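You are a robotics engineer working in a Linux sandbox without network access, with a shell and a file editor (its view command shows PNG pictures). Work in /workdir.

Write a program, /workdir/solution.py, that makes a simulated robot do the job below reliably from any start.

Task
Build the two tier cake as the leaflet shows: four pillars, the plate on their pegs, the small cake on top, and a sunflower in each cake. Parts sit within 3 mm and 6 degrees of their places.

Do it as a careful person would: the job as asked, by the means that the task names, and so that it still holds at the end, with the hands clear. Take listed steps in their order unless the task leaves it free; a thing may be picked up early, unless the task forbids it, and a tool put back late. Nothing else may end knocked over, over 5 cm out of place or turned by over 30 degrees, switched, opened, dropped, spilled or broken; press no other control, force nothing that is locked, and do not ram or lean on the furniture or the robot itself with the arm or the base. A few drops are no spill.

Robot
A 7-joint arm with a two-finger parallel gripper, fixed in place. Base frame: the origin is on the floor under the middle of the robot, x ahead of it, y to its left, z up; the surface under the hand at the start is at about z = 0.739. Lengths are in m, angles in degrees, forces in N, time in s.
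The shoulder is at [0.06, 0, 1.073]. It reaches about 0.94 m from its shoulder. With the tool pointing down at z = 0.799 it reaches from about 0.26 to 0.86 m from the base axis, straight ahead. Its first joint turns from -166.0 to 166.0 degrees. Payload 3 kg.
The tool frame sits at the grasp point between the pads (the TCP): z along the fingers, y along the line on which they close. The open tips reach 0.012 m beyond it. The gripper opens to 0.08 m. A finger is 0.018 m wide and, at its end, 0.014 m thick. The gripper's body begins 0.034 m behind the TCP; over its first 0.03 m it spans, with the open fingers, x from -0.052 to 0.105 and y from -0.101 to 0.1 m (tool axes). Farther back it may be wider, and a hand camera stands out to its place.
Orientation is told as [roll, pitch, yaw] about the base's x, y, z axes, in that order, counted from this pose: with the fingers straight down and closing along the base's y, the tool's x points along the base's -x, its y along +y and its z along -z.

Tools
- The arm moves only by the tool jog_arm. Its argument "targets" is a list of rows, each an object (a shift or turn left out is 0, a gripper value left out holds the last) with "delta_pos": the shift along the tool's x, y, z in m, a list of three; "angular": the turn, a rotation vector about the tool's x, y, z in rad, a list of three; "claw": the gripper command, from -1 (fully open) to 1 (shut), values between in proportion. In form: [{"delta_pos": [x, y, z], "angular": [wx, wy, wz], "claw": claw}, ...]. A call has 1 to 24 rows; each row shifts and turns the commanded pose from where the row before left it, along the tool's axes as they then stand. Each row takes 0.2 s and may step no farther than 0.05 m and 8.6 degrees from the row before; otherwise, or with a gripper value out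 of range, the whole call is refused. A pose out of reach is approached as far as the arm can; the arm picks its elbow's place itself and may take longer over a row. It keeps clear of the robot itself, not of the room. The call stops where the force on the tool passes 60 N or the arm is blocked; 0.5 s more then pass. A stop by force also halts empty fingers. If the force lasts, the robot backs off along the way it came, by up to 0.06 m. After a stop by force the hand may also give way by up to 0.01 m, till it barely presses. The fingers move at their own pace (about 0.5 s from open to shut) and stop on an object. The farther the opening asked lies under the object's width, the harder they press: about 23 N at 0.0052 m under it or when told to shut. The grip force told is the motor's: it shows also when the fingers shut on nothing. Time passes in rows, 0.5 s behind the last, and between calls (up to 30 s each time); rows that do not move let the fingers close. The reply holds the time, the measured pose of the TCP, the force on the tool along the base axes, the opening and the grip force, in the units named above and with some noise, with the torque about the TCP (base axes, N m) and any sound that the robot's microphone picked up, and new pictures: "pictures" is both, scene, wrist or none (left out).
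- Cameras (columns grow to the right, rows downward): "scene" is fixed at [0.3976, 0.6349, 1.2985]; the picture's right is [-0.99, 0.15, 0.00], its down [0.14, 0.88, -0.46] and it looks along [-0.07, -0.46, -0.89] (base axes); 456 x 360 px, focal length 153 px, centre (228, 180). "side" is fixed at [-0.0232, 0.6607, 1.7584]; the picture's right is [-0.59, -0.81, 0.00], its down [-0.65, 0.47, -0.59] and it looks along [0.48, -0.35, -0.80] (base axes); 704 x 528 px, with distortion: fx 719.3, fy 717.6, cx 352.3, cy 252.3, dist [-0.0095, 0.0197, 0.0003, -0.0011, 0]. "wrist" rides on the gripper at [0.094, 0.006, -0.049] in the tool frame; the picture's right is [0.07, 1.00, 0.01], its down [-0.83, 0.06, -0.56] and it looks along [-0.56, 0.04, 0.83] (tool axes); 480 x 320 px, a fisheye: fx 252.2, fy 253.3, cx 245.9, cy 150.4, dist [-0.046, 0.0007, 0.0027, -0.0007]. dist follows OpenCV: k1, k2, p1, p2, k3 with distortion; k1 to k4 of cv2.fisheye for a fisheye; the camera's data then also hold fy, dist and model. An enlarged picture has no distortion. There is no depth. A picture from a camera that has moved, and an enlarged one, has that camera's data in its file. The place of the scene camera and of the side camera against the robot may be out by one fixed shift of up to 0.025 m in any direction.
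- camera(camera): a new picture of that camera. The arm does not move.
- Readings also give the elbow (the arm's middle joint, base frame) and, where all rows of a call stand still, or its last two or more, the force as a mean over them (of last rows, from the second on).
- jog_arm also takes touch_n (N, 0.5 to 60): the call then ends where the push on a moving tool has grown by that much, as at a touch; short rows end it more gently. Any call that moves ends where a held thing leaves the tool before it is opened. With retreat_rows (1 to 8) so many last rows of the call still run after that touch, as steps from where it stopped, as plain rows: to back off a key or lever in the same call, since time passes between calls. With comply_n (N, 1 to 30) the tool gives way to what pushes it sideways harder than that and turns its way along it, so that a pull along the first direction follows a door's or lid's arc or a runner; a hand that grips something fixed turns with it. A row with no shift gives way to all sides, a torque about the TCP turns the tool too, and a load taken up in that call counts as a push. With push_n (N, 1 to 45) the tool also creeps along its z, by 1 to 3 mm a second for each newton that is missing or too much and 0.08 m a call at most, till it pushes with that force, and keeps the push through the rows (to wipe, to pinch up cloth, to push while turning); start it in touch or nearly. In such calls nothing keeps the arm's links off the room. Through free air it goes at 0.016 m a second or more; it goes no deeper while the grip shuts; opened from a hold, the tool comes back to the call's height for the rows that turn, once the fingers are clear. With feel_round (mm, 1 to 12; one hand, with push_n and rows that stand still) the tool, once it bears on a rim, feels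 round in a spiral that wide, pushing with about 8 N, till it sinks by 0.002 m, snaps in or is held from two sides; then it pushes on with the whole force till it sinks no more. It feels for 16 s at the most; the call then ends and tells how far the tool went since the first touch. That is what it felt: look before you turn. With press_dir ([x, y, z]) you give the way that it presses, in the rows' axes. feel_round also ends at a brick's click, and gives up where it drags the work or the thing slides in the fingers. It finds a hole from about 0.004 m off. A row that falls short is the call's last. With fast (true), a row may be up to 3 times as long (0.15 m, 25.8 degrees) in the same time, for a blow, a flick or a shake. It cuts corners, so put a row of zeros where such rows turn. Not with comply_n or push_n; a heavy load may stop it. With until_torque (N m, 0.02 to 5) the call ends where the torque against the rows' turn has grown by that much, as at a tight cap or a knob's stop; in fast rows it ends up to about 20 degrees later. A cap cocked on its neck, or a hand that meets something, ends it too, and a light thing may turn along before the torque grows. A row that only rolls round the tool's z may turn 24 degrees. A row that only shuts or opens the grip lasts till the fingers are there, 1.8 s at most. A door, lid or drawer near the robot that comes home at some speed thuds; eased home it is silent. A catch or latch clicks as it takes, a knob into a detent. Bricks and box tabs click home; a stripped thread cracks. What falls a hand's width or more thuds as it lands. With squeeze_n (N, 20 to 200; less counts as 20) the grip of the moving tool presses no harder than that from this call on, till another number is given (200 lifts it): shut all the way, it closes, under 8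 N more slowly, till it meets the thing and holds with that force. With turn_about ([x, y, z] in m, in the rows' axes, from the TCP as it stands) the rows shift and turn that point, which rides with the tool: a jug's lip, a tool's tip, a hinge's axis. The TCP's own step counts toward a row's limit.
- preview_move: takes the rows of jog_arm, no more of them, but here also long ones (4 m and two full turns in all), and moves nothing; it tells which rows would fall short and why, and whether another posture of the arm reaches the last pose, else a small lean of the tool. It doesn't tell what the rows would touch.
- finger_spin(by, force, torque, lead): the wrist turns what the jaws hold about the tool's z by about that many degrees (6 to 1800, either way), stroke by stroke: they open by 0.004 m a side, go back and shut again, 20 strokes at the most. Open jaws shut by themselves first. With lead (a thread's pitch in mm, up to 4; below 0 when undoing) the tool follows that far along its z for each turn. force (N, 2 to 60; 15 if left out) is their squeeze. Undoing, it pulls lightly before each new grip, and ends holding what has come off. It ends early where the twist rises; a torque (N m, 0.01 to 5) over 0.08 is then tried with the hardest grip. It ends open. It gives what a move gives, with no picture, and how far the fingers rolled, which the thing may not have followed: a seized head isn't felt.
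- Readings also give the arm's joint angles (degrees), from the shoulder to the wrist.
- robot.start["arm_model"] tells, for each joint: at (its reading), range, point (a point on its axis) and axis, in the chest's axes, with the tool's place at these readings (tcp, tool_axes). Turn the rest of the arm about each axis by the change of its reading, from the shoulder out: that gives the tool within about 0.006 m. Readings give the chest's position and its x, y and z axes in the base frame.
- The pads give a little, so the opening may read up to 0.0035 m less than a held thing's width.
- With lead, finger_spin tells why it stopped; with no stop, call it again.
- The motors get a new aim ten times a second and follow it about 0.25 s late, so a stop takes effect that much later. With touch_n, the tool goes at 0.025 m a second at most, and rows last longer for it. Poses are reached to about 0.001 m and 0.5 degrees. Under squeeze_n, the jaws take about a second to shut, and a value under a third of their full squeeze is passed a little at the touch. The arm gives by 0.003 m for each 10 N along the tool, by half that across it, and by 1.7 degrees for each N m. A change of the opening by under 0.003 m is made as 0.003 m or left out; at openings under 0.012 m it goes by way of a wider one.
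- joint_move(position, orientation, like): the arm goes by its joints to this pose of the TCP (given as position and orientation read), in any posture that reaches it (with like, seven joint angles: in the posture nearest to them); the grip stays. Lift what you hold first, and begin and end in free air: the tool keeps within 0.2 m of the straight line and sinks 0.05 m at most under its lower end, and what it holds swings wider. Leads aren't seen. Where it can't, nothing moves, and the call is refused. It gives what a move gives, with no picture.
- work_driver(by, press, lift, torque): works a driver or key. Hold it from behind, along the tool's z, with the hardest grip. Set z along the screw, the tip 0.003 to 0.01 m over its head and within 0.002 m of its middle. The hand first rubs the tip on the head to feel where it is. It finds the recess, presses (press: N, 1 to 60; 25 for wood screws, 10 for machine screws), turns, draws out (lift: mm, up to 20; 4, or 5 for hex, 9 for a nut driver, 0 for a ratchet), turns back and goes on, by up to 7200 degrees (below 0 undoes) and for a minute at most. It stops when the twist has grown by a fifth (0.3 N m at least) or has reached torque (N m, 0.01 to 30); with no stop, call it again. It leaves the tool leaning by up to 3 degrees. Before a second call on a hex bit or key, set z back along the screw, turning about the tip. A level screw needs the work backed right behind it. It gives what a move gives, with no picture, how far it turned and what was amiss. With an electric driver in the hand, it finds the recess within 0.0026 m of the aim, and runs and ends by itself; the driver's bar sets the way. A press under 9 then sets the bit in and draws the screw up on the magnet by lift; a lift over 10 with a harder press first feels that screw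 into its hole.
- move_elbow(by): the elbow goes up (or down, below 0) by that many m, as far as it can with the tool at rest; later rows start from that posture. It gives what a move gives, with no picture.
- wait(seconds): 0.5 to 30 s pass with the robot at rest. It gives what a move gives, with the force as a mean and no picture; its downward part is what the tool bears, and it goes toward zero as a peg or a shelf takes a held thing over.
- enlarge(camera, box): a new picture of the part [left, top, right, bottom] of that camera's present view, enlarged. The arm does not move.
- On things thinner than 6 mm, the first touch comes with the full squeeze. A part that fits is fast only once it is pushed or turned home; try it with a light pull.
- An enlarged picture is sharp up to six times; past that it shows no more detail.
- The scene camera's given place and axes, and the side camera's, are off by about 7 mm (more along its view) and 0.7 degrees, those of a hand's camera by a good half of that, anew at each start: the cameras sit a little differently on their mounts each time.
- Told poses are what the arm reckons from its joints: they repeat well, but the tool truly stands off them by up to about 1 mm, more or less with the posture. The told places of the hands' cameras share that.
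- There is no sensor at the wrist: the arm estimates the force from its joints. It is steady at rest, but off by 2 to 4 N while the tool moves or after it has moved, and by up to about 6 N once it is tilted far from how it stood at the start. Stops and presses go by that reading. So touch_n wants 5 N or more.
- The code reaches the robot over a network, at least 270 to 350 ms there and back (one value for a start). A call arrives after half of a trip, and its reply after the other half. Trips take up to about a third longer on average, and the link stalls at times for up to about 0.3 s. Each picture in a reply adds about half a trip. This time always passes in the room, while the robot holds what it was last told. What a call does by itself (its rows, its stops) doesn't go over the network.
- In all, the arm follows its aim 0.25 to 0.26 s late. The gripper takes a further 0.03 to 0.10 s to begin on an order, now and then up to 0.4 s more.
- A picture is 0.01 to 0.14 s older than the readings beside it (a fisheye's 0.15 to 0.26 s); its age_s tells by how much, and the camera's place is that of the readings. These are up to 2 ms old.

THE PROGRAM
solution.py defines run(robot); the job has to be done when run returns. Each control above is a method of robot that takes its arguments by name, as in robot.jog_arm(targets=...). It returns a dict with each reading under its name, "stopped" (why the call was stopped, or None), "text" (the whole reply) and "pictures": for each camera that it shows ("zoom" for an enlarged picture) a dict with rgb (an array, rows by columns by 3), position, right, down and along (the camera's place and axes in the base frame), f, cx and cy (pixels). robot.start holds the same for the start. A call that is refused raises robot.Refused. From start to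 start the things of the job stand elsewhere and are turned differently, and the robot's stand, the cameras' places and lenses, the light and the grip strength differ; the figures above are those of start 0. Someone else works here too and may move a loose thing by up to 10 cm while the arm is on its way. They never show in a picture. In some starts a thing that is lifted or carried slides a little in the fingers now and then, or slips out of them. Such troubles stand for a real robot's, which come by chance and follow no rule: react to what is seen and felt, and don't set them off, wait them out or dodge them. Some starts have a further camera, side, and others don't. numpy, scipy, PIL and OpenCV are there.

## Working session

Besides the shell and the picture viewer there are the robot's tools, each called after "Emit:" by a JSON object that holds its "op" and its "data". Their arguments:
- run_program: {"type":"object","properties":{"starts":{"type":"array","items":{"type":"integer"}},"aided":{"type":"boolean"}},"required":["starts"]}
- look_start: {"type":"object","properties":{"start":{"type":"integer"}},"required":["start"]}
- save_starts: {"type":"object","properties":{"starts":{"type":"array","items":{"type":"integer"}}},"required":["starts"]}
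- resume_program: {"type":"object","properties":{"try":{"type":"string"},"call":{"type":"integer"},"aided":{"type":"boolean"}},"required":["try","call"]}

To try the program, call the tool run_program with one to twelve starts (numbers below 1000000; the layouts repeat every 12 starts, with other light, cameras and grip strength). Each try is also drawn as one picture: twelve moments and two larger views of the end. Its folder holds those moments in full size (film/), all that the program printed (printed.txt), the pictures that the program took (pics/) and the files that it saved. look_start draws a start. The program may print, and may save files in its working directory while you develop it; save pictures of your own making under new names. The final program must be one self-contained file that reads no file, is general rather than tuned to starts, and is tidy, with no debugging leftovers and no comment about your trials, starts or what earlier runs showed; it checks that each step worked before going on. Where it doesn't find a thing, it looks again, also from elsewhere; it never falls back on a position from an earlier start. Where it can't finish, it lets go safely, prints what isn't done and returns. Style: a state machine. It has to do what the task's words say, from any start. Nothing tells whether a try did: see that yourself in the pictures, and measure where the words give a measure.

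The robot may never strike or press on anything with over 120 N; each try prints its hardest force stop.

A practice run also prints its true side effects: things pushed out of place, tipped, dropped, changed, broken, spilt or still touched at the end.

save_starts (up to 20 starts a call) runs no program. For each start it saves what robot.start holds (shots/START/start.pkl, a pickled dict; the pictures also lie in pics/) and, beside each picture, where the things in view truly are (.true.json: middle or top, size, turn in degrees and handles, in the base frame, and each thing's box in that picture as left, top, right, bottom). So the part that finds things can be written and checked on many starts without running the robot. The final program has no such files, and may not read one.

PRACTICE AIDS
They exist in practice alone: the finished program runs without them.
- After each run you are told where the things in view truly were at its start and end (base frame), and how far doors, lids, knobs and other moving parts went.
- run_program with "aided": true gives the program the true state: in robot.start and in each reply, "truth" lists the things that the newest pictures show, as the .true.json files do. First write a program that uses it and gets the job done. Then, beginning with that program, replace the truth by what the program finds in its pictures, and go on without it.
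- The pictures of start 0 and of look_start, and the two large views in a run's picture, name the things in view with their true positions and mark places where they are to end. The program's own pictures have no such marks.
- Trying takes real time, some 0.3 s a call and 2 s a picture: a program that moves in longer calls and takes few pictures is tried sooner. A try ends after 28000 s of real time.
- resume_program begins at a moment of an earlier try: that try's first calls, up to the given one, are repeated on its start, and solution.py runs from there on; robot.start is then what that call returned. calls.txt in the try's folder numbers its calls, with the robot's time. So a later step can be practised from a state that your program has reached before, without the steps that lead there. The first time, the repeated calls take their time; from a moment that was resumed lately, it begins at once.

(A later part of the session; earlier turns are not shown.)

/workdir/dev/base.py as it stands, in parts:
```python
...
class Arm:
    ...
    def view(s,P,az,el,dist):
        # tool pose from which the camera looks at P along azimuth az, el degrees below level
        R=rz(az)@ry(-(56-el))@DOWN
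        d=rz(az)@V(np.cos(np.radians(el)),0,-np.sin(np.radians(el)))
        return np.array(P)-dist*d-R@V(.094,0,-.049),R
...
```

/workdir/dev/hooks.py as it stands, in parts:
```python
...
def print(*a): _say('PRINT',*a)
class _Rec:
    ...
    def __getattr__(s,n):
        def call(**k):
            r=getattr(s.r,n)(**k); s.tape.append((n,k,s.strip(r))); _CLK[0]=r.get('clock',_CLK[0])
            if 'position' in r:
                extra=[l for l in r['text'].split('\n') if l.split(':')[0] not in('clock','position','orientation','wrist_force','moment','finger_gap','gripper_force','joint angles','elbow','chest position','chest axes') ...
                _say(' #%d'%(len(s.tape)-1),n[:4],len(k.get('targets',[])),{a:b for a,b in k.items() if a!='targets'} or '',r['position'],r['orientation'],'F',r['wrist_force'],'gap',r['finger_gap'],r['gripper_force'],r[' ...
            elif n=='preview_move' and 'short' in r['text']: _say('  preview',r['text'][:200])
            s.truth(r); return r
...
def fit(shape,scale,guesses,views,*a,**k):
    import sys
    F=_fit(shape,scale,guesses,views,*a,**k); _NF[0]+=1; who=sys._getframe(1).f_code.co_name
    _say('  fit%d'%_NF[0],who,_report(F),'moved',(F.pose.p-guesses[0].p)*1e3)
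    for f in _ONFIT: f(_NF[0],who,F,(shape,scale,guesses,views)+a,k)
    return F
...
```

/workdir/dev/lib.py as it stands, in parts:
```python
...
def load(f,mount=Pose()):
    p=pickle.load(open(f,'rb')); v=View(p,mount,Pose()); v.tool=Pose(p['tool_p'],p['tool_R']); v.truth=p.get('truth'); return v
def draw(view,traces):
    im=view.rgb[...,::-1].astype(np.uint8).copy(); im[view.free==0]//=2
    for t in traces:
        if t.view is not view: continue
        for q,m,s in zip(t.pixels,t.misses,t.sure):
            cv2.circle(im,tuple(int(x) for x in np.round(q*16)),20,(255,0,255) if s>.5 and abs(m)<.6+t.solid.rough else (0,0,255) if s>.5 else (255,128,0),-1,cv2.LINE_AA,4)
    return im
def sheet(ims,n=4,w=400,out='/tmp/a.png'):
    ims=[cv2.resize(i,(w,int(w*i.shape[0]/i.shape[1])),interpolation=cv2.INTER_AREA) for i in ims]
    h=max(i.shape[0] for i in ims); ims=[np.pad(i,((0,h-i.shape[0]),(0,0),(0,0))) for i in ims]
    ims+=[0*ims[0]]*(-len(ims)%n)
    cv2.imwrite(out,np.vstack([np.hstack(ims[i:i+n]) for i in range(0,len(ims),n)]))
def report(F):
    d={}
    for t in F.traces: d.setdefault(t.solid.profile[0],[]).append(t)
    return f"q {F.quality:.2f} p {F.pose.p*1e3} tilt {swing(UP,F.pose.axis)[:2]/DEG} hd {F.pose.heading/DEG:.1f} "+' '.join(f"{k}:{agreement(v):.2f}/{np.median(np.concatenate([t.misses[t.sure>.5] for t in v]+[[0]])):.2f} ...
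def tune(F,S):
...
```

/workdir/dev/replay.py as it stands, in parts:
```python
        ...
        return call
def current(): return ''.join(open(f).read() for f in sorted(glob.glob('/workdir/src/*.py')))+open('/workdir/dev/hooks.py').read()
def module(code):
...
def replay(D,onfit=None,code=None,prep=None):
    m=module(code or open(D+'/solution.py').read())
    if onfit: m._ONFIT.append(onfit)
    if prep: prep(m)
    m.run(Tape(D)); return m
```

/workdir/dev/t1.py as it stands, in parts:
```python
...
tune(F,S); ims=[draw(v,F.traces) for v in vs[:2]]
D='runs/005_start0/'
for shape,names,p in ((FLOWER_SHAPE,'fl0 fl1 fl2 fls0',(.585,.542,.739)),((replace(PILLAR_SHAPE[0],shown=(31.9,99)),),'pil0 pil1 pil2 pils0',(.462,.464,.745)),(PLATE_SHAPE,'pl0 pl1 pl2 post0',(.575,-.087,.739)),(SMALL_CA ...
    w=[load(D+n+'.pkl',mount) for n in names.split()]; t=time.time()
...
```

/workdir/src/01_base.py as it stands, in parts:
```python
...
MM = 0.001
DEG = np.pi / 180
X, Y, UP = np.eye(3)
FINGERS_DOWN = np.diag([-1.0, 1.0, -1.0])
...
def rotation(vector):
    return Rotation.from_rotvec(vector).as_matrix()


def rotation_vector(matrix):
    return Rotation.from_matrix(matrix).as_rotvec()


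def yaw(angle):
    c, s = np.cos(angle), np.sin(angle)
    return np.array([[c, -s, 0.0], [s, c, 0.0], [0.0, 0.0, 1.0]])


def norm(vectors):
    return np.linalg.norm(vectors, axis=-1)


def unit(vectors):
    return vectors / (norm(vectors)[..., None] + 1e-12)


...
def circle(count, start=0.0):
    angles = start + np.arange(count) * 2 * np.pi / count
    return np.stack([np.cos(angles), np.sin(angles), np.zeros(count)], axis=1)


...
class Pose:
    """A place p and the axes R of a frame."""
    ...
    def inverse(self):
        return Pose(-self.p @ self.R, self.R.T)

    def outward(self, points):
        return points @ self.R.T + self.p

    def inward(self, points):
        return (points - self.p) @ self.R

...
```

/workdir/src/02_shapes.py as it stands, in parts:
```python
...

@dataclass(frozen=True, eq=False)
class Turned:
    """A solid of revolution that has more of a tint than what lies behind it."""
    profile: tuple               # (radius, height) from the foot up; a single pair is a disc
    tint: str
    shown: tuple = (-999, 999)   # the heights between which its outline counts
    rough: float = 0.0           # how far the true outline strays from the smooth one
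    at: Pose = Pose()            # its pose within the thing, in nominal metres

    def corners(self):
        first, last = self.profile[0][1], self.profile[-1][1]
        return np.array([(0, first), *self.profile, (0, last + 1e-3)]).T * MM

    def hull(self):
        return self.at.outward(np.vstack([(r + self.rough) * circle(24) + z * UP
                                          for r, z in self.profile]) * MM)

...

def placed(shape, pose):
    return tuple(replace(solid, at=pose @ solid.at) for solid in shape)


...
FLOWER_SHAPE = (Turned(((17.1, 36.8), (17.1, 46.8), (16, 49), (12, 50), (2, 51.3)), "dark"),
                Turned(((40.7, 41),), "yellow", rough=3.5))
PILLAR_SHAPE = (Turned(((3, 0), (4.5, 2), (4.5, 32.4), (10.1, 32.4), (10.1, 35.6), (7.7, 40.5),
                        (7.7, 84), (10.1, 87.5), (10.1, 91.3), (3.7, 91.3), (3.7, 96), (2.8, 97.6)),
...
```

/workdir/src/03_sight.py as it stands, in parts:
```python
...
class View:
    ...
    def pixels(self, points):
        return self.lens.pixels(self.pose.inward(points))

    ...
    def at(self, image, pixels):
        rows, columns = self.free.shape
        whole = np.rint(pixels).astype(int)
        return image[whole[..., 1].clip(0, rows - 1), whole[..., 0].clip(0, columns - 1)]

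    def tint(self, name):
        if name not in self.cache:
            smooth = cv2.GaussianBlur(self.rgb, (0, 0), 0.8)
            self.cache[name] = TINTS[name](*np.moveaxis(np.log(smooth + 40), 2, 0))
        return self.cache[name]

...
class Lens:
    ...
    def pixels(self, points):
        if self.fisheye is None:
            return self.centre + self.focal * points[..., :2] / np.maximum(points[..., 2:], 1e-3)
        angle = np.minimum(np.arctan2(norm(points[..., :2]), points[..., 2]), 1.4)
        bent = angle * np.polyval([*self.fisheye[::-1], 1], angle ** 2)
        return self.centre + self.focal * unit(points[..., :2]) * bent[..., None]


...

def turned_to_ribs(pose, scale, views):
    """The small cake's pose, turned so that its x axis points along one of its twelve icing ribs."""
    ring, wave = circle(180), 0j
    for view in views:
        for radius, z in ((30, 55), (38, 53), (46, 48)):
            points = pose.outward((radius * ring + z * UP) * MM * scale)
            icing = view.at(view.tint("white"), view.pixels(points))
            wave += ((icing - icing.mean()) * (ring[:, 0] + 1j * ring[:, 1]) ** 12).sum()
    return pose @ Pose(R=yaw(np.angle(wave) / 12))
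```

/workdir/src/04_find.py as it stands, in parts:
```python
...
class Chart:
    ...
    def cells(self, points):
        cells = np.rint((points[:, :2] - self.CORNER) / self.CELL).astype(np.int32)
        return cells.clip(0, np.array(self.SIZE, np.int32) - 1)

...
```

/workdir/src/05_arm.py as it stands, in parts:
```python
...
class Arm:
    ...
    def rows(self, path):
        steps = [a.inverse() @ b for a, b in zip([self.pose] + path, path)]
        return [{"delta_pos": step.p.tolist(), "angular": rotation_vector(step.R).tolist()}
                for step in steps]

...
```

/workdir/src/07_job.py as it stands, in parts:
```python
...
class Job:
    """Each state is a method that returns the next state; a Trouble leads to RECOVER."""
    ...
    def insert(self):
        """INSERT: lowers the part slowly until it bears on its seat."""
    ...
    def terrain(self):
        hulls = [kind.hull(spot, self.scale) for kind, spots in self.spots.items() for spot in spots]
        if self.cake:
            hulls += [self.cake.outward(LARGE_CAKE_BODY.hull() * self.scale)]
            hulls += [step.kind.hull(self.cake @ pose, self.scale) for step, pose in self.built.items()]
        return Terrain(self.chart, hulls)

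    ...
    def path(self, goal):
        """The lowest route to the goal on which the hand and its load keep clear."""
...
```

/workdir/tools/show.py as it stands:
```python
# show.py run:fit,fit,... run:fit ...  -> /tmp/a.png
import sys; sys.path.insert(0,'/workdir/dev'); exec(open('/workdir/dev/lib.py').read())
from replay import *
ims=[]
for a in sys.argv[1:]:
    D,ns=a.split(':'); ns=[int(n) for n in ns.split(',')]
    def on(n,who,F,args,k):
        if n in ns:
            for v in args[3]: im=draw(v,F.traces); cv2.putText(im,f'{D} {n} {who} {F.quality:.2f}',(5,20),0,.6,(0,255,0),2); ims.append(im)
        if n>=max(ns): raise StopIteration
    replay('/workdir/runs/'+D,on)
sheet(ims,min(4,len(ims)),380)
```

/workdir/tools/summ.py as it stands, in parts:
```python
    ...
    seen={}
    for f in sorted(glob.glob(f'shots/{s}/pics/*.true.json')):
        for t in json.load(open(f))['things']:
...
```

View /workdir/runs/014_start2/film.png

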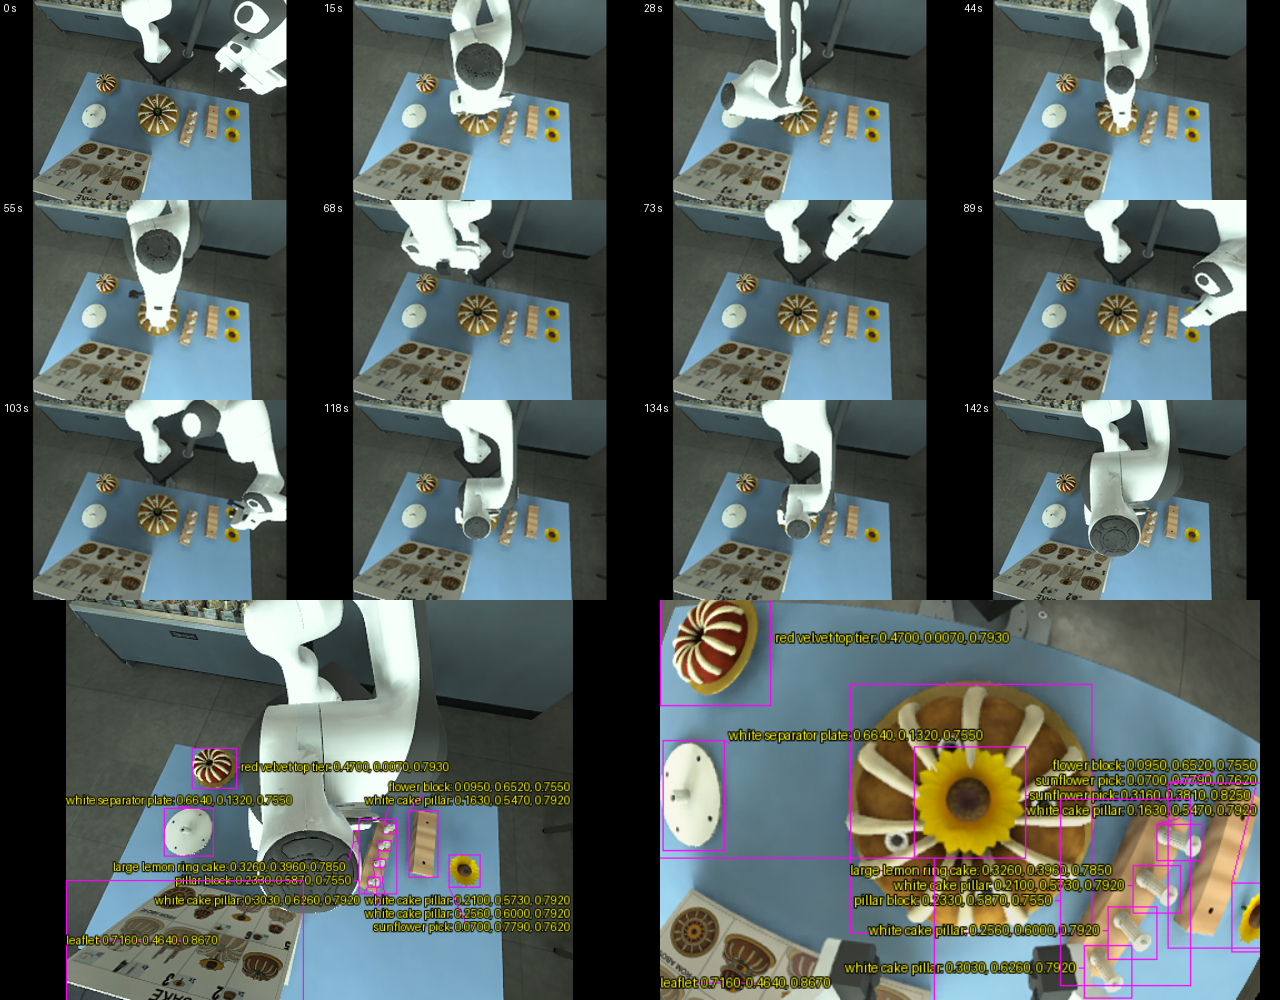

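Emit:
{"op": "run_program", "data": {"starts": [2], "aided": true}}

```text
start 2: the program ran to its end; ended at 133 s after 75 calls; force stops 0; side effects: tc flower0 is still touched; picture: runs/015_start2/film.png
truly, at the start (base frame, m): large lemon ring cake middle [0.326, 0.396, 0.785], turned -67.0 degrees; white cake pillar middle [0.163, 0.547, 0.792], turned 34.0 degrees; white cake pillar middle [0.21, 0.573, 0.792], turned -147.0 degrees; white cake pillar middle [0.256, 0.6, 0.792], turned -168.0 degrees; white cake pillar middle [0.303, 0.626, 0.792], turned 162.0 degrees; sunflower pick middle [-0.034, 0.696, 0.762], turned 100.0 degrees; white separator plate middle [0.664, 0.132, 0.755], turned -113.0 degrees; red velvet top tier middle [0.47, 0.007, 0.793], turned -146.0 degrees; sunflower pick middle [0.07, 0.779, 0.762], turned 13.0 degrees; flower block middle [0.095, 0.652, 0.755], turned -52.0 degrees; pillar block middle [0.233, 0.587, 0.755], turned -60.0 degrees
truly, at the end (base frame, m): large lemon ring cake middle [0.326, 0.396, 0.785], turned -67.0 degrees; white cake pillar middle [0.169, 0.539, 0.792], turned 45.0 degrees; white cake pillar middle [0.215, 0.566, 0.792], turned -146.0 degrees; white cake pillar middle [0.261, 0.593, 0.792], turned -178.0 degrees; white cake pillar middle [0.308, 0.62, 0.792], turned -163.0 degrees; sunflower pick middle [0.318, 0.386, 0.838], turned 44.0 degrees; white separator plate middle [0.664, 0.132, 0.755], turned -113.0 degrees; red velvet top tier middle [0.47, 0.007, 0.793], turned -146.0 degrees; sunflower pick middle [0.07, 0.779, 0.762], turned 13.0 degrees; pillar block middle [0.238, 0.58, 0.755], turned -60.0 degrees; flower block middle [0.095, 0.652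, 0.755], turned -52.0 degrees; leaflet middle [0.716, 0.464, 0.867], turned -51.0 degrees
```

```bash
cd /workdir && D=$(ls -d runs/* | tail -1); grep -v ' #[0-9]' $D/log.txt | cut -c1-200 | head -22; echo; tail -32 $D/log.txt | cut -c1-220
```

```text
   0.0 STATE survey sunflower in the large cake call 1
  14.1     true leaflet [0.716, 0.464, 0.867] yaw -51.0 tilt 0 [0.736, 0.998]
  14.1   fit1 find_large_cake q 0.60 p [328.5  397.64 834.3 ] tilt [ 0. -0.] hd -0.0 11.6:0.60/50 moved [22.5   1.64  0.  ]
  14.1   fit2 find_large_cake q 0.91 p [327.24 396.5  839.63] tilt [-0.01 -0.06] hd 68.5 11.6:0.91/50 10.1:0.75/107 5:0.97/144 moved [  2.89   2.16 -14.36]
  14.1 STATE calibrate sunflower in the large cake call 9
  56.2   CAL [327.13 396.53 833.48] 67.99104444670252 S 1.0258 table 0.7357 [-1.65  0.38 -0.96] [0.32 0.33 0.64]
  56.2 STATE sweep sunflower in the large cake call 33
  61.9     true round riser [0.475, -0.015, 0.75] yaw -50.0 tilt 0 [0.736, 0.764]
  75.6 STATE find sunflower in the large cake call 45
  84.0   fit3 inspect q 0.95 p [-33.64 696.52 735.97] tilt [0.09 0.34] hd -0.0 17.1:0.88/167 40.7:0.98/250 moved [  2.36 -11.48  12.25]
  84.0 STATE pick sunflower in the large cake call 49
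  91.4   fit4 pick q 0.97 p [-33.3  696.65 735.96] tilt [0.17 0.37] hd -0.0 17.1:0.94/80 40.7:0.96/125 moved [ 0.34  0.13 -0.01]
 102.3   fit5 check_grip q 0.92 p [-35.72 704.92 732.21] tilt [7.57 3.05] hd 0.2 17.1:0.86/51 40.7:0.90/68 moved [-2.52  8.76 -3.63]
 102.3   held [-32.23  -0.49  53.58] axis [28.8  -0.72] tcp in part [-0.97 -1.18 60.94]
 105.5     true sunflower pick [-0.034, 0.696, 0.812] yaw 100.0 tilt 0 [0.786, 0.839]
 105.5 STATE carry sunflower in the large cake call 60
 105.5   fit6 check_grip q 0.90 p [-36.58 707.66 781.67] tilt [9.97 4.09] hd 0.2 17.1:0.81/54 40.7:0.90/67 moved [-0.85  2.55 -1.04]
 105.5   held [-35.1   -0.32  53.54] axis [31.01 -1.11] tcp in part [-1.34 -0.89 62.39]
 110.4     true white cake pillar [0.169, 0.539, 0.792] yaw 45.0 tilt 0 [0.742, 0.842]
 110.4     true white cake pillar [0.215, 0.566, 0.792] yaw -146.0 tilt 0 [0.742, 0.842]
 110.4     true white cake pillar [0.261, 0.593, 0.792] yaw -178.0 tilt 0 [0.742, 0.842]
 110.4     true white cake pillar [0.308, 0.62, 0.792] yaw -163.0 tilt 0 [0.742, 0.842]

 105.5 STATE carry sunflower in the large cake call 60
 105.5   fit6 check_grip q 0.90 p [-36.58 707.66 781.67] tilt [9.97 4.09] hd 0.2 17.1:0.81/54 40.7:0.90/67 moved [-0.85  2.55 -1.04]
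 105.5   held [-35.1   -0.32  53.54] axis [31.01 -1.11] tcp in part [-1.34 -0.89 62.39]
 110.4  #63 jog_ 15  [0.3261, 0.447, 0.9383] [-1.4, 32.8, 51.7] F [-0.6, -1.8, -0.7] gap 0.0302 3.4  ["joints allow a turn about the tool's z of: [150.0, -220.0]"]
 110.4     true white cake pillar [0.169, 0.539, 0.792] yaw 45.0 tilt 0 [0.742, 0.842]
 110.4     true white cake pillar [0.215, 0.566, 0.792] yaw -146.0 tilt 0 [0.742, 0.842]
 110.4     true white cake pillar [0.261, 0.593, 0.792] yaw -178.0 tilt 0 [0.742, 0.842]
 110.4     true white cake pillar [0.308, 0.62, 0.792] yaw -163.0 tilt 0 [0.742, 0.842]
 110.4     true sunflower pick [0.322, 0.441, 0.907] yaw 47.0 tilt 14 [0.87, 0.945]
 110.4     true pillar block [0.238, 0.58, 0.755] yaw -60.0 tilt 0 [0.736, 0.775]
 110.4   fit7 check_cake q 0.88 p [326.95 396.39 833.37] tilt [0.05 0.07] hd 68.0 11.6:0.85/29 10.1:0.75/82 5:0.92/108 moved [-0.17 -0.13 -0.11]
 112.7  #65 jog_ 5  [0.3253, 0.3975, 0.9378] [-1.4, 32.8, 51.8] F [-0.2, -2.4, -2.1] gap 0.0302 3.8  ["joints allow a turn about the tool's z of: [160.0, -210.0]"]
 112.7     true sunflower pick [0.321, 0.392, 0.906] yaw 47.0 tilt 14 [0.869, 0.944]
 112.7   fit8 check_grip q 0.93 p [326.53 396.9  873.65] tilt [ 0.39 -0.05] hd -52.0 17.1:0.88/55 40.7:0.90/67 moved [-0.17  0.57 -0.22]
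 112.7   held [-35.51   0.16  53.52] axis [31.38 -1.48] tcp in part [-1.32 -0.73 62.6 ]
 112.7 STATE insert sunflower in the large cake call 66
 115.4  #67 jog_ 7  [0.326, 0.3967, 0.9012] [-1.4, 32.8, 51.8] F [-0.8, -2.0, -1.5] gap 0.0302 3.7  ['mean force: [-0.82, -1.95, -1.56]', "joints allow a turn about the tool's z of: [160.0, -210.0]"]
 115.4     true sunflower pick [0.322, 0.391, 0.87] yaw 47.0 tilt 14 [0.832, 0.908]
 116.8  #68 jog_ 3  [0.3251, 0.3972, 0.9015] [-2.0, 33.3, 51.4] F [0.0, -2.2, -1.4] gap 0.0302 3.3  ['mean force: [-0.11, -2.16, -1.39]', "joints allow a turn about the tool's z of: [160.0, -220.0]"]
 118.3  #69 jog_ 3  [0.3257, 0.3976, 0.9014] [-2.0, 33.3, 51.5] F [-0.2, -2.3, -1.3] gap 0.0302 3.7  ['mean force: [-0.08, -2.3, -1.34]', "joints allow a turn about the tool's z of: [160.0, -210.0]"]
 118.3   fit9 check_grip q 0.94 p [327.03 396.93 837.49] tilt [0.16 0.09] hd -52.0 17.1:0.89/57 40.7:0.92/66 moved [-0.16  0.33  0.01]
 118.3   held [-35.63   0.49  53.42] axis [31.57 -1.92] tcp in part [-1.51 -0.67 62.57]
 120.2  #71 jog_ 3  [0.3257, 0.3975, 0.9003] [-2.0, 33.3, 51.4] F [-0.2, -1.9, -1.4] gap 0.0302 4.2  ['mean force: [-0.28, -1.84, -1.48]', "joints allow a turn about the tool's z of: [160.0, -220.0]"]
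 121.7  #72 jog_ 3  [0.3261, 0.3971, 0.8996] [-2.4, 33.6, 51.5] F [-1.0, -1.0, -1.0] gap 0.0302 4.0  ['mean force: [-1.05, -1.31, -1.2]', "joints allow a turn about the tool's z of: [160.0, -220.0]"]
 121.7     true sunflower pick [0.322, 0.391, 0.868] yaw 47.0 tilt 15 [0.83, 0.907]
 123.1  #73 jog_ 3  [0.3261, 0.3971, 0.8996] [-2.4, 33.6, 51.5] F [-1.1, -0.9, -1.0] gap 0.0302 3.7  ['mean force: [-1.08, -1.01, -1.03]', "joints allow a turn about the tool's z of: [160.0, -220.0]"]
 128.8  #74 jog_ 24 {'touch_n': 7} [0.3256, 0.3969, 0.8773] [-2.4, 33.6, 51.0] F [-1.7, -2.1, -1.8] gap 0.0302 3.8  ["joints allow a turn about the tool's z of: [150.0, -220.0]"]
 128.8     true sunflower pick [0.32, 0.389, 0.847] yaw 45.0 tilt 22 [0.804, 0.89]
 132.4  #75 jog_ 15 {'touch_n': 7} [0.3255, 0.3957, 0.867] [-1.8, 33.6, 51.3] F [-2.5, -2.3, -1.1] gap 0.0302 4.2 stopped in row 14: the force on the tool changed by as much as was asked; the commanded pose now lies on t
 132.4     true sunflower pick [0.318, 0.386, 0.838] yaw 44.0 tilt 29 [0.791, 0.884]
 132.4 PRINT insert: the sunflower stops 3 mm short
 132.4 PRINT not done: sunflower in the large cake, pillar 1, pillar 2, pillar 4, pillar 3, plate on the pillars, small cake on the plate, sunflower in the small cake
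```

```bash
cd /workdir && sed -i "s/'chest position','chest axes')/'chest position','chest axes','mean force',\"joints allow a turn about the tool's z of\")/; s/r\['stopped'\] or ''/(r['stopped'] or '')[:90]/" dev/hooks.py && cat > tools/chart.py <<'E'
# chart.py run ... : terrain and spots after the first sweep, with the current code
import sys; sys.path.insert(0,'/workdir/dev'); exec(open('/workdir/dev/lib.py').read())
from replay import *
ims=[]
for D in sys.argv[1:]:
    def prep(m):
        def find(j):
            T=j.terrain(); im=cv2.applyColorMap(np.clip((T.grown[0]-j.table)/.15*255,0,255).astype(np.uint8),cv2.COLORMAP_VIRIDIS)
            for k,sp in j.spots.items():
                for i,p in enumerate(sp): c=j.chart.cells(p.p[None])[0]; cv2.putText(im,k.name[:2]+str(i),(int(c[1]),int(c[0])),0,.35,(255,255,255),1)
            for n,L in m._TRUTH.items():
                for c in j.chart.cells(np.array(L)): cv2.circle(im,(int(c[1]),int(c[0])),2,(0,0,255),-1)
            c=j.chart.cells(j.cake.p[None])[0]; im=np.pad(im,((200,200),(200,200),(0,0)))[c[0]:c[0]+400,c[1]:c[1]+400].copy()
            cv2.putText(im,D,(5,15),0,.5,(0,255,0),1); ims.append(im); raise StopIteration
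        m.Job.find=find
    m=replay('/workdir/runs/'+D,None,current(),prep); print([l for l in m._LOG if 'CRASH' in l] or '',end='')
sheet(ims,min(4,len(ims)),400,'/tmp/b.png')
E
python tools/show.py 015_start2:4,5,6,8; python tools/chart.py 015_start2; sed -n '/STATE pick/,/STATE carry/p' runs/015_start2/log.txt | cut -c1-130
```

```text
  84.0 STATE pick sunflower in the large cake call 49
  88.9  #51 jog_ 3 {'squeeze_n': 20} [0.0743, 0.6344, 0.9661] [0.1, -0.1, 88.8] F [-1.3, -1.0, -1.4] gap 0.0481 0.0  ['mean force:
  91.4  #52 jog_ 8  [-0.0359, 0.7088, 0.8624] [0.0, 21.6, 104.7] F [-1.5, -1.0, -1.0] gap 0.0481 0.1  ["joints allow a turn about 
  91.4   fit4 pick q 0.97 p [-33.3  696.65 735.96] tilt [0.17 0.37] hd -0.0 17.1:0.94/80 40.7:0.96/125 moved [ 0.34  0.13 -0.01]
  95.6  #54 jog_ 14 {'touch_n': 9} [-0.0329, 0.6966, 0.7939] [0.5, 21.9, 105.3] F [-1.9, -1.0, -0.7] gap 0.0481 0.0  ["joints allo
  97.1  #55 jog_ 3  [-0.0328, 0.6966, 0.794] [0.4, 21.9, 105.3] F [-1.8, -1.0, -0.7] gap 0.0481 0.1  ['mean force: [-1.89, -0.97, 
  98.5  #56 jog_ 3  [-0.0329, 0.6966, 0.794] [0.0, 21.6, 105.2] F [-1.9, -0.3, -1.1] gap 0.0481 0.0  ['mean force: [-2.11, -0.28, 
 100.0  #57 jog_ 3  [-0.0334, 0.6958, 0.7942] [0.5, 21.9, 104.8] F [-2.6, -0.4, -0.6] gap 0.0481 0.0  ['mean force: [-2.5, -0.24, 
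 102.3  #58 jog_ 3 {'squeeze_n': 20} [-0.0334, 0.6958, 0.7941] [0.4, 21.9, 104.8] F [-2.4, -0.3, -0.4] gap 0.0302 4.4 stopped in r
 102.3   fit5 check_grip q 0.92 p [-35.72 704.92 732.21] tilt [7.57 3.05] hd 0.2 17.1:0.86/51 40.7:0.90/68 moved [-2.52  8.76 -3.6
 102.3   held [-32.23  -0.49  53.58] axis [28.8  -0.72] tcp in part [-0.97 -1.18 60.94]
 105.5  #60 jog_ 9  [-0.0333, 0.6959, 0.8442] [0.5, 21.9, 104.8] F [-3.0, -0.6, -1.8] gap 0.0302 3.6  ["joints allow a turn about 
 105.5     true sunflower pick [-0.034, 0.696, 0.812] yaw 100.0 tilt 0 [0.786, 0.839]
 105.5 STATE carry sunflower in the large cake call 60
```

View /tmp/a.png

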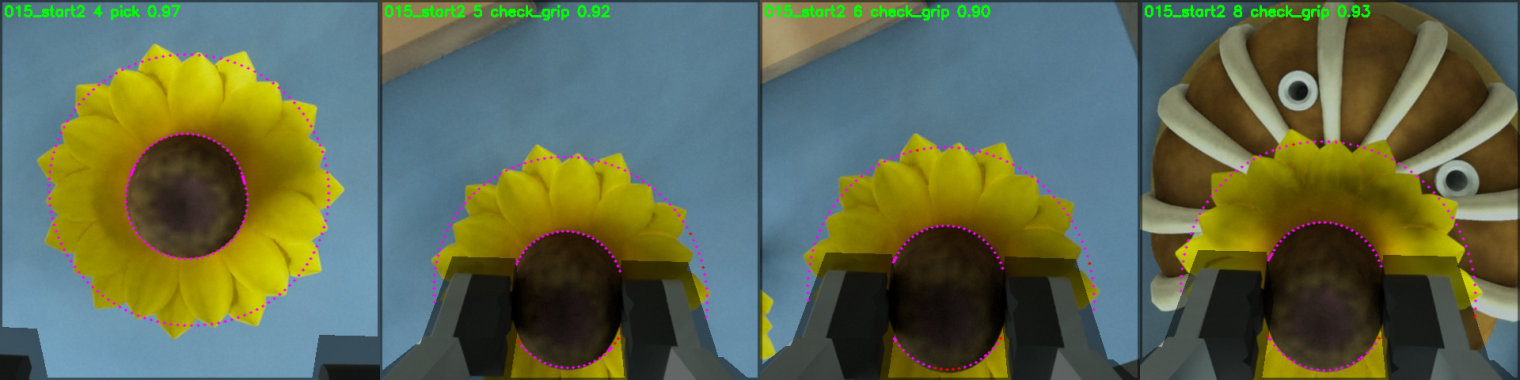

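View /tmp/b.png

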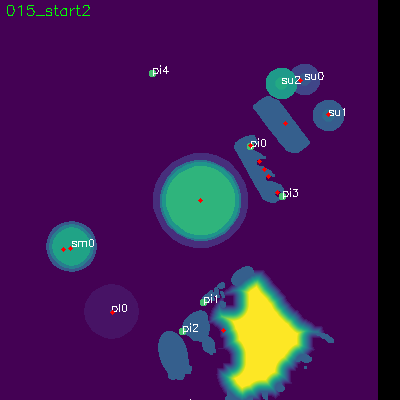

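```bash
cd /workdir && cat > dev/t3.py <<'E'
import sys; sys.path.insert(0,'dev'); exec(open('dev/lib.py').read())
from replay import *
mount=Pose(np.array([-.65,1.01,9.96])*MM,rotation(np.array([.43,-.28,.15])*DEG)); S=1.0352
w=[load('runs/005_start0/'+n+'.pkl',mount) for n in 'fl0 fl1 fl2 fls0'.split()]
F=fit(FLOWER_SHAPE,S,[Pose((.585,.542,.739))],w,[10,10,10,.01,.01,.01],10); print(report(F))
L=[(v,F.pose,S) for v in w]
def on(n,who,F,args,k):
    if n in(3,4): L.extend((v,F.pose,args[1]) for v in args[3])
    if n>=4: raise StopIteration
replay('runs/015_start2',on)
rows=[]
for v,pose,S in L:
    P=pose.outward((circle(1440)[None]*np.arange(50,28,-.2)[:,None,None]+41*UP)*MM*S)
    im=cv2.remap(v.rgb[...,::-1].astype(np.uint8),v.pixels(P).astype(np.float32),None,cv2.INTER_LINEAR); im[25::25,::4]=0; im[::4,::120]=255
    e=pose.inward(v.pose.p); a=int(np.degrees(np.arctan2(e[1],e[0]))%360*4); cv2.putText(im,'^%.0f'%np.degrees(np.arctan2(e[2]-.041,norm(e[:2]))),(a,105),0,.5,(0,0,255),2); rows.append(im)
cv2.imwrite('/tmp/a.png',np.vstack(rows))
T=pickle.load(open('runs/015_start2/tape.pkl','rb')); prev=None
for i,(n,k,r) in enumerate(T):
    if 'position' not in r: continue
    P=Pose(r['position'],Rotation.from_euler('xyz',r['orientation'],degrees=True).as_matrix()@FINGERS_DOWN); q=np.array(r['joint angles'])
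    if n=='jog_arm' and len(k['targets'])==3 and 'angular' in k['targets'][0]:
        d=prev.inverse()@P; t=k['targets'][0]; print(i,'cmd',np.array(t['delta_pos'])*1e3,np.array(t['angular'])/DEG,'got',d.p*1e3,rotation_vector(d.R)/DEG,q-q0)
    prev,q0=P,q
E
python dev/t3.py
```

```text
q 0.99 p [585.14 541.85 739.54] tilt [0. 0.] hd -0.0 (17.1, 36.8):0.99/-0.02 (40.7, 41):0.98/0.27
55 cmd [ 0.25  0.06 -0.06] [ 0.1  -0.16  0.16] got [ 0.06 -0.1  -0.08] [0.1 0.  0. ] [ 0.   0.   0.   0.   0.  -0.1  0. ]
56 cmd [0.19 0.16 0.02] [ 0.   -0.16  0.16] got [-0.02  0.1  -0.01] [ 0.36 -0.3   0.09] [ 0.2 -0.5 -0.2  0.9 -0.2 -0.7  0.2]
57 cmd [0.21 0.06 0.03] [-0.36  0.14  0.07] got [0.67 0.69 0.05] [-0.65  0.3   0.37] [-0.2  0.3  0.2 -0.5  0.4  0.6  0.2]
68 cmd [ 0.14  0.49 -0.51] [0.26 0.41 0.16] got [ 0.3   1.01 -0.19] [0.38 0.51 0.32] [ 0.1  0.3  0.  -0.5 -0.2  0.7  0.4]
69 cmd [-0.16 -0.52 -0.32] [-0.12 -0.1  -0.16] got [-0.63 -0.23 -0.29] [ 0.05 -0.   -0.08] [ 0.   0.1  0.  -0.1  0.   0.1  0. ]
71 cmd [-0.73 -0.06  1.59] [0.2  0.14 0.16] got [-0.54 -0.03  0.96] [-0.05  0.    0.08] [ 0.   0.1  0.1  0.   0.  -0.1  0. ]
72 cmd [-0.19 -0.04  0.63] [0.26 0.14 0.07] got [-0.33 -0.54  0.64] [ 0.46  0.3  -0.09] [ 0.   0.3  0.  -0.3 -0.3  0.2  0. ]
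73 cmd [ 0.14  0.5  -0.01] [-0.2  -0.16  0.17] got [0. 0. 0.] [0. 0. 0.] [0. 0. 0. 0. 0. 0. 0.]
```

View /tmp/a.png

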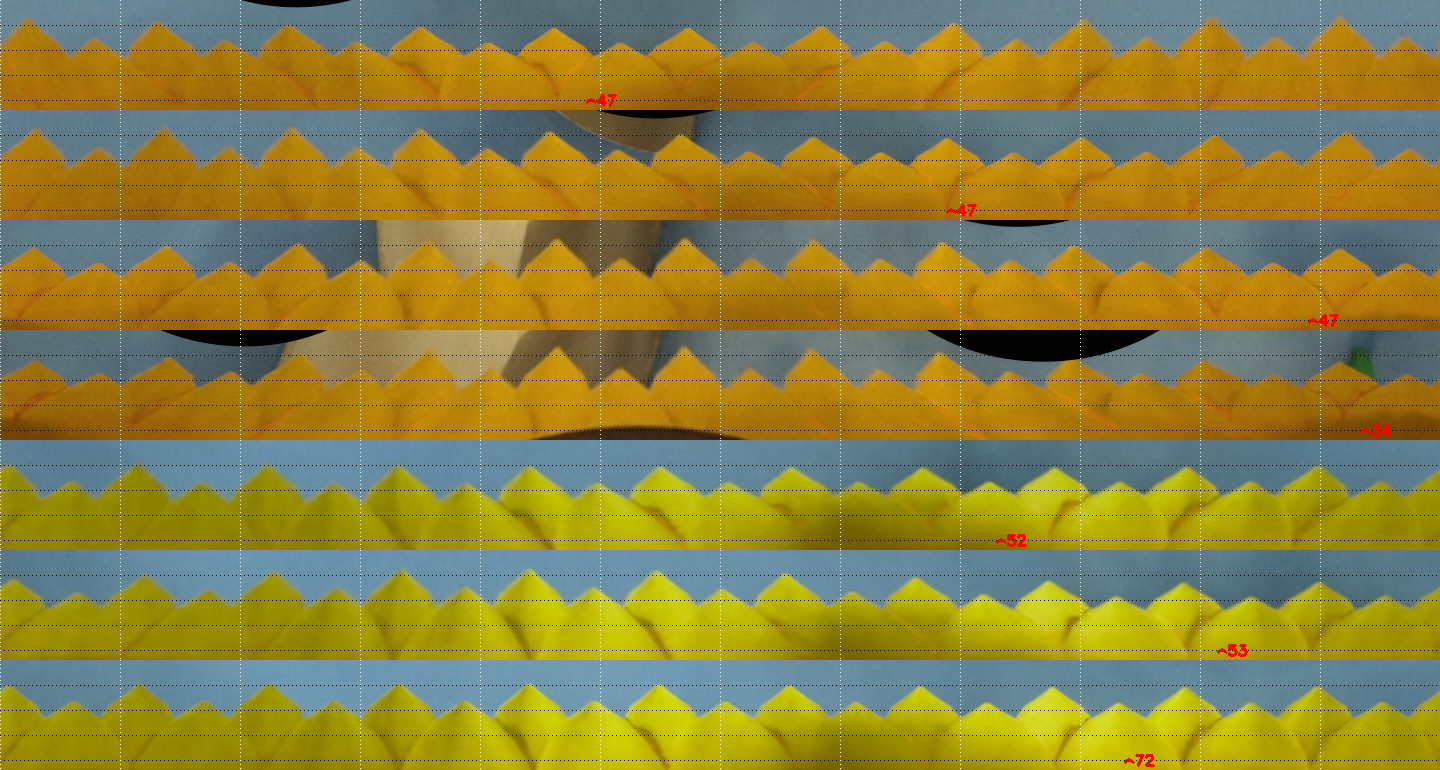

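```bash
cd /workdir && python - <<'E'
s=open('src/02_shapes.py').read()
s=s.replace('''def placed(''','''@dataclass(frozen=True, eq=False)
class Petals(Turned):
    """A ring of eleven pointed petals; the profile runs from a petal's shoulders to its tip."""
    half_width: float = 0.0

    def outline(self, eye):
        (base, low), (tip, high) = self.profile
        ends = np.array([[(base, side * self.half_width, low), (tip, 0, high)] @ yaw(k * 2 * np.pi / 11)
                         for k in range(11) for side in (-1, 1)]) * MM
        shoulders, tips = self.at.outward(np.repeat(ends, 6, axis=0)).swapaxes(0, 1)
        points = shoulders + np.tile(np.linspace(0, 0.85, 6), len(ends))[:, None] * (tips - shoulders)
        normals = unit(np.cross(points - eye, tips - shoulders))
        return points, normals * np.sign((normals * (tips - tips.mean(0))).sum(1))[:, None]


def placed(''')
i=s.index('FLOWER_SHAPE'); j=s.index('PILLAR_SHAPE')
s=s[:i]+'''HEART = (Turned(((17.1, 36.8), (17.1, 46.8), (16, 49), (12, 50), (2, 51.3)), "dark"),)
ROUND_FLOWER = HEART + (Turned(((40.7, 41),), "yellow", rough=3.5),)
FLOWER_SHAPE = HEART + (Petals(((40, 41), (45.2, 42)), "yellow", half_width=5),
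                        Petals(((39, 41), (42, 41.5)), "yellow", half_width=3.6, at=Pose(R=yaw(np.pi))))
'''+s[j:]
open('src/02_shapes.py','w').write(s)
s=open('src/03_sight.py').read()
s=s[:s.index('def turned_to_ribs')]+'''def turned_to_marks(pose, scale, views, tint, count, rings):
    """The pose, turned about its axis so that x points at one of so many evenly spaced marks."""
    samples = 720 // count
    points = pose.outward(np.array([r * circle(count * samples) + z * UP for r, z in rings]) * MM * scale)
    tints = np.array([view.at(view.tint(tint), view.pixels(points)) for view in views])
    folded = ndimage.gaussian_filter1d(tints.reshape(-1, samples).mean(0), 7, mode="wrap")
    return pose @ Pose(R=yaw(2 * np.pi * folded.argmax() / (count * samples)))


'''
open('src/03_sight.py','w').write(s)
E
cat > dev/t4.py <<'E'
import sys,json; sys.path.insert(0,'dev'); exec(open('dev/lib.py').read())
from scipy.optimize import minimize
mount=Pose(np.array([-.65,1.01,9.96])*MM,rotation(np.array([.43,-.28,.15])*DEG)); S=1.0352
w=[load('runs/005_start0/'+n+'.pkl',mount) for n in 'fl0 fl1 fl2 fls0'.split()]
F=fit(ROUND_FLOWER,S,[Pose((.585,.542,.739))],w,[10,10,10,3,3,3],10); print(report(F))
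P=turned_to_marks(F.pose,S,w,'yellow',11,((42,41.5),(43,41.5))); print(P.heading/DEG)
F=fit(FLOWER_SHAPE,S,[P],w,[10,10,10,3,3,3],1); print(report(F)); tune(F,S)
sheet([draw(v,F.traces) for v in w])
for s in range(12):
    T={t['name']:t for f in glob.glob(f'shots/{s}/pics/*.true.json') for t in (lambda j:j if isinstance(j,list) else j['things'])(json.load(open(f)))}
    S=T['large lemon ring cake']['size'][0]/.276
    print(s,round(S,3),[np.array(T[k]['size'])[[0,2]]*1e3/S for k in('large lemon ring cake','sunflower pick','white cake pillar','white separator plate','red velvet top tier')])
E
python dev/t4.py | sed 's/array//g'
```

```text
q 0.99 p [585.09 541.93 739.53] tilt [0.12 0.06] hd -0.0 (17.1, 36.8):0.99/-0.02 (40.7, 41):0.98/0.28
7.552415963938199
q 1.00 p [585.14 541.79 739.57] tilt [-0.08 -0.04] hd 7.7 (17.1, 36.8):0.99/-0.02 (40, 41):0.99/0.10 (39, 41):0.99/-0.14
    [(17.08, 36.7, 145), (17.07, 46.37, 75), (15.58, 49.35, 114), (12.0, 50.0, 0), (2.0, 51.3, 0)] mad 0.07
    [(40.29, 41.09, 264), (45.17, 42.07, 261)] mad 0.08
    [(38.86, 40.97, 264), (41.76, 41.46, 264)] mad 0.06
0 1.036 [([276.  ,  95.54]), ([85.89, 51.15]), ([20.27, 97.47]), ([156.34,  37.64]), ([144.76,  55.97])]
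1 0.982 [([276.  ,  95.73]), ([85.55, 51.94]), ([20.37, 97.77]), ([155.82,  36.66]), ([144.62,  56.01])]
2 1.025 [([276. ,  94.6]), ([85.82, 51.69]), ([19.51, 97.53]), ([156.04,  37.06]), ([144.34,  56.57])]
3 1.014 [([276.  ,  94.63]), ([85.76, 51.26]), ([19.71, 97.59]), ([155.74,  37.46]), ([144.9 ,  56.19])]
4 0.978 [([276.  ,  95.07]), ([85.87, 51.11]), ([20.44, 98.13]), ([156.4,  36.8]), ([145.16,  56.22])]
5 0.996 [([276.  ,  95.35]), ([86.31, 51.19]), ([20.07, 97.35]), ([156.57,  37.13]), ([144.52,  56.2 ])]
6 1.0 [([276.,  95.]), ([86., 51.]), ([20., 98.]), ([156.,  37.]), ([145.,  56.])]
7 1.047 [([276. ,  95.5]), ([85.95, 51.57]), ([20.06, 97.41]), ([156.62,  37.25]), ([145.16,  56.35])]
8 0.982 [([276.  ,  95.73]), ([85.55, 51.94]), ([20.37, 97.77]), ([155.82,  36.66]), ([144.62,  56.01])]
9 0.975 [([276.  ,  95.42]), ([86.19, 51.3 ]), ([19.49, 97.47]), ([155.96,  36.94]), ([144.67,  56.43])]
10 1.018 [([276.  ,  95.27]), ([85.45, 51.07]), ([19.64, 97.24]), ([156.17,  37.32]), ([144.38,  55.99])]
11 1.04 [([276.  ,  95.21]), ([85.59, 50.97]), ([20.2 , 98.09]), ([155.79,  37.51]), ([145.21,  55.78])]
```

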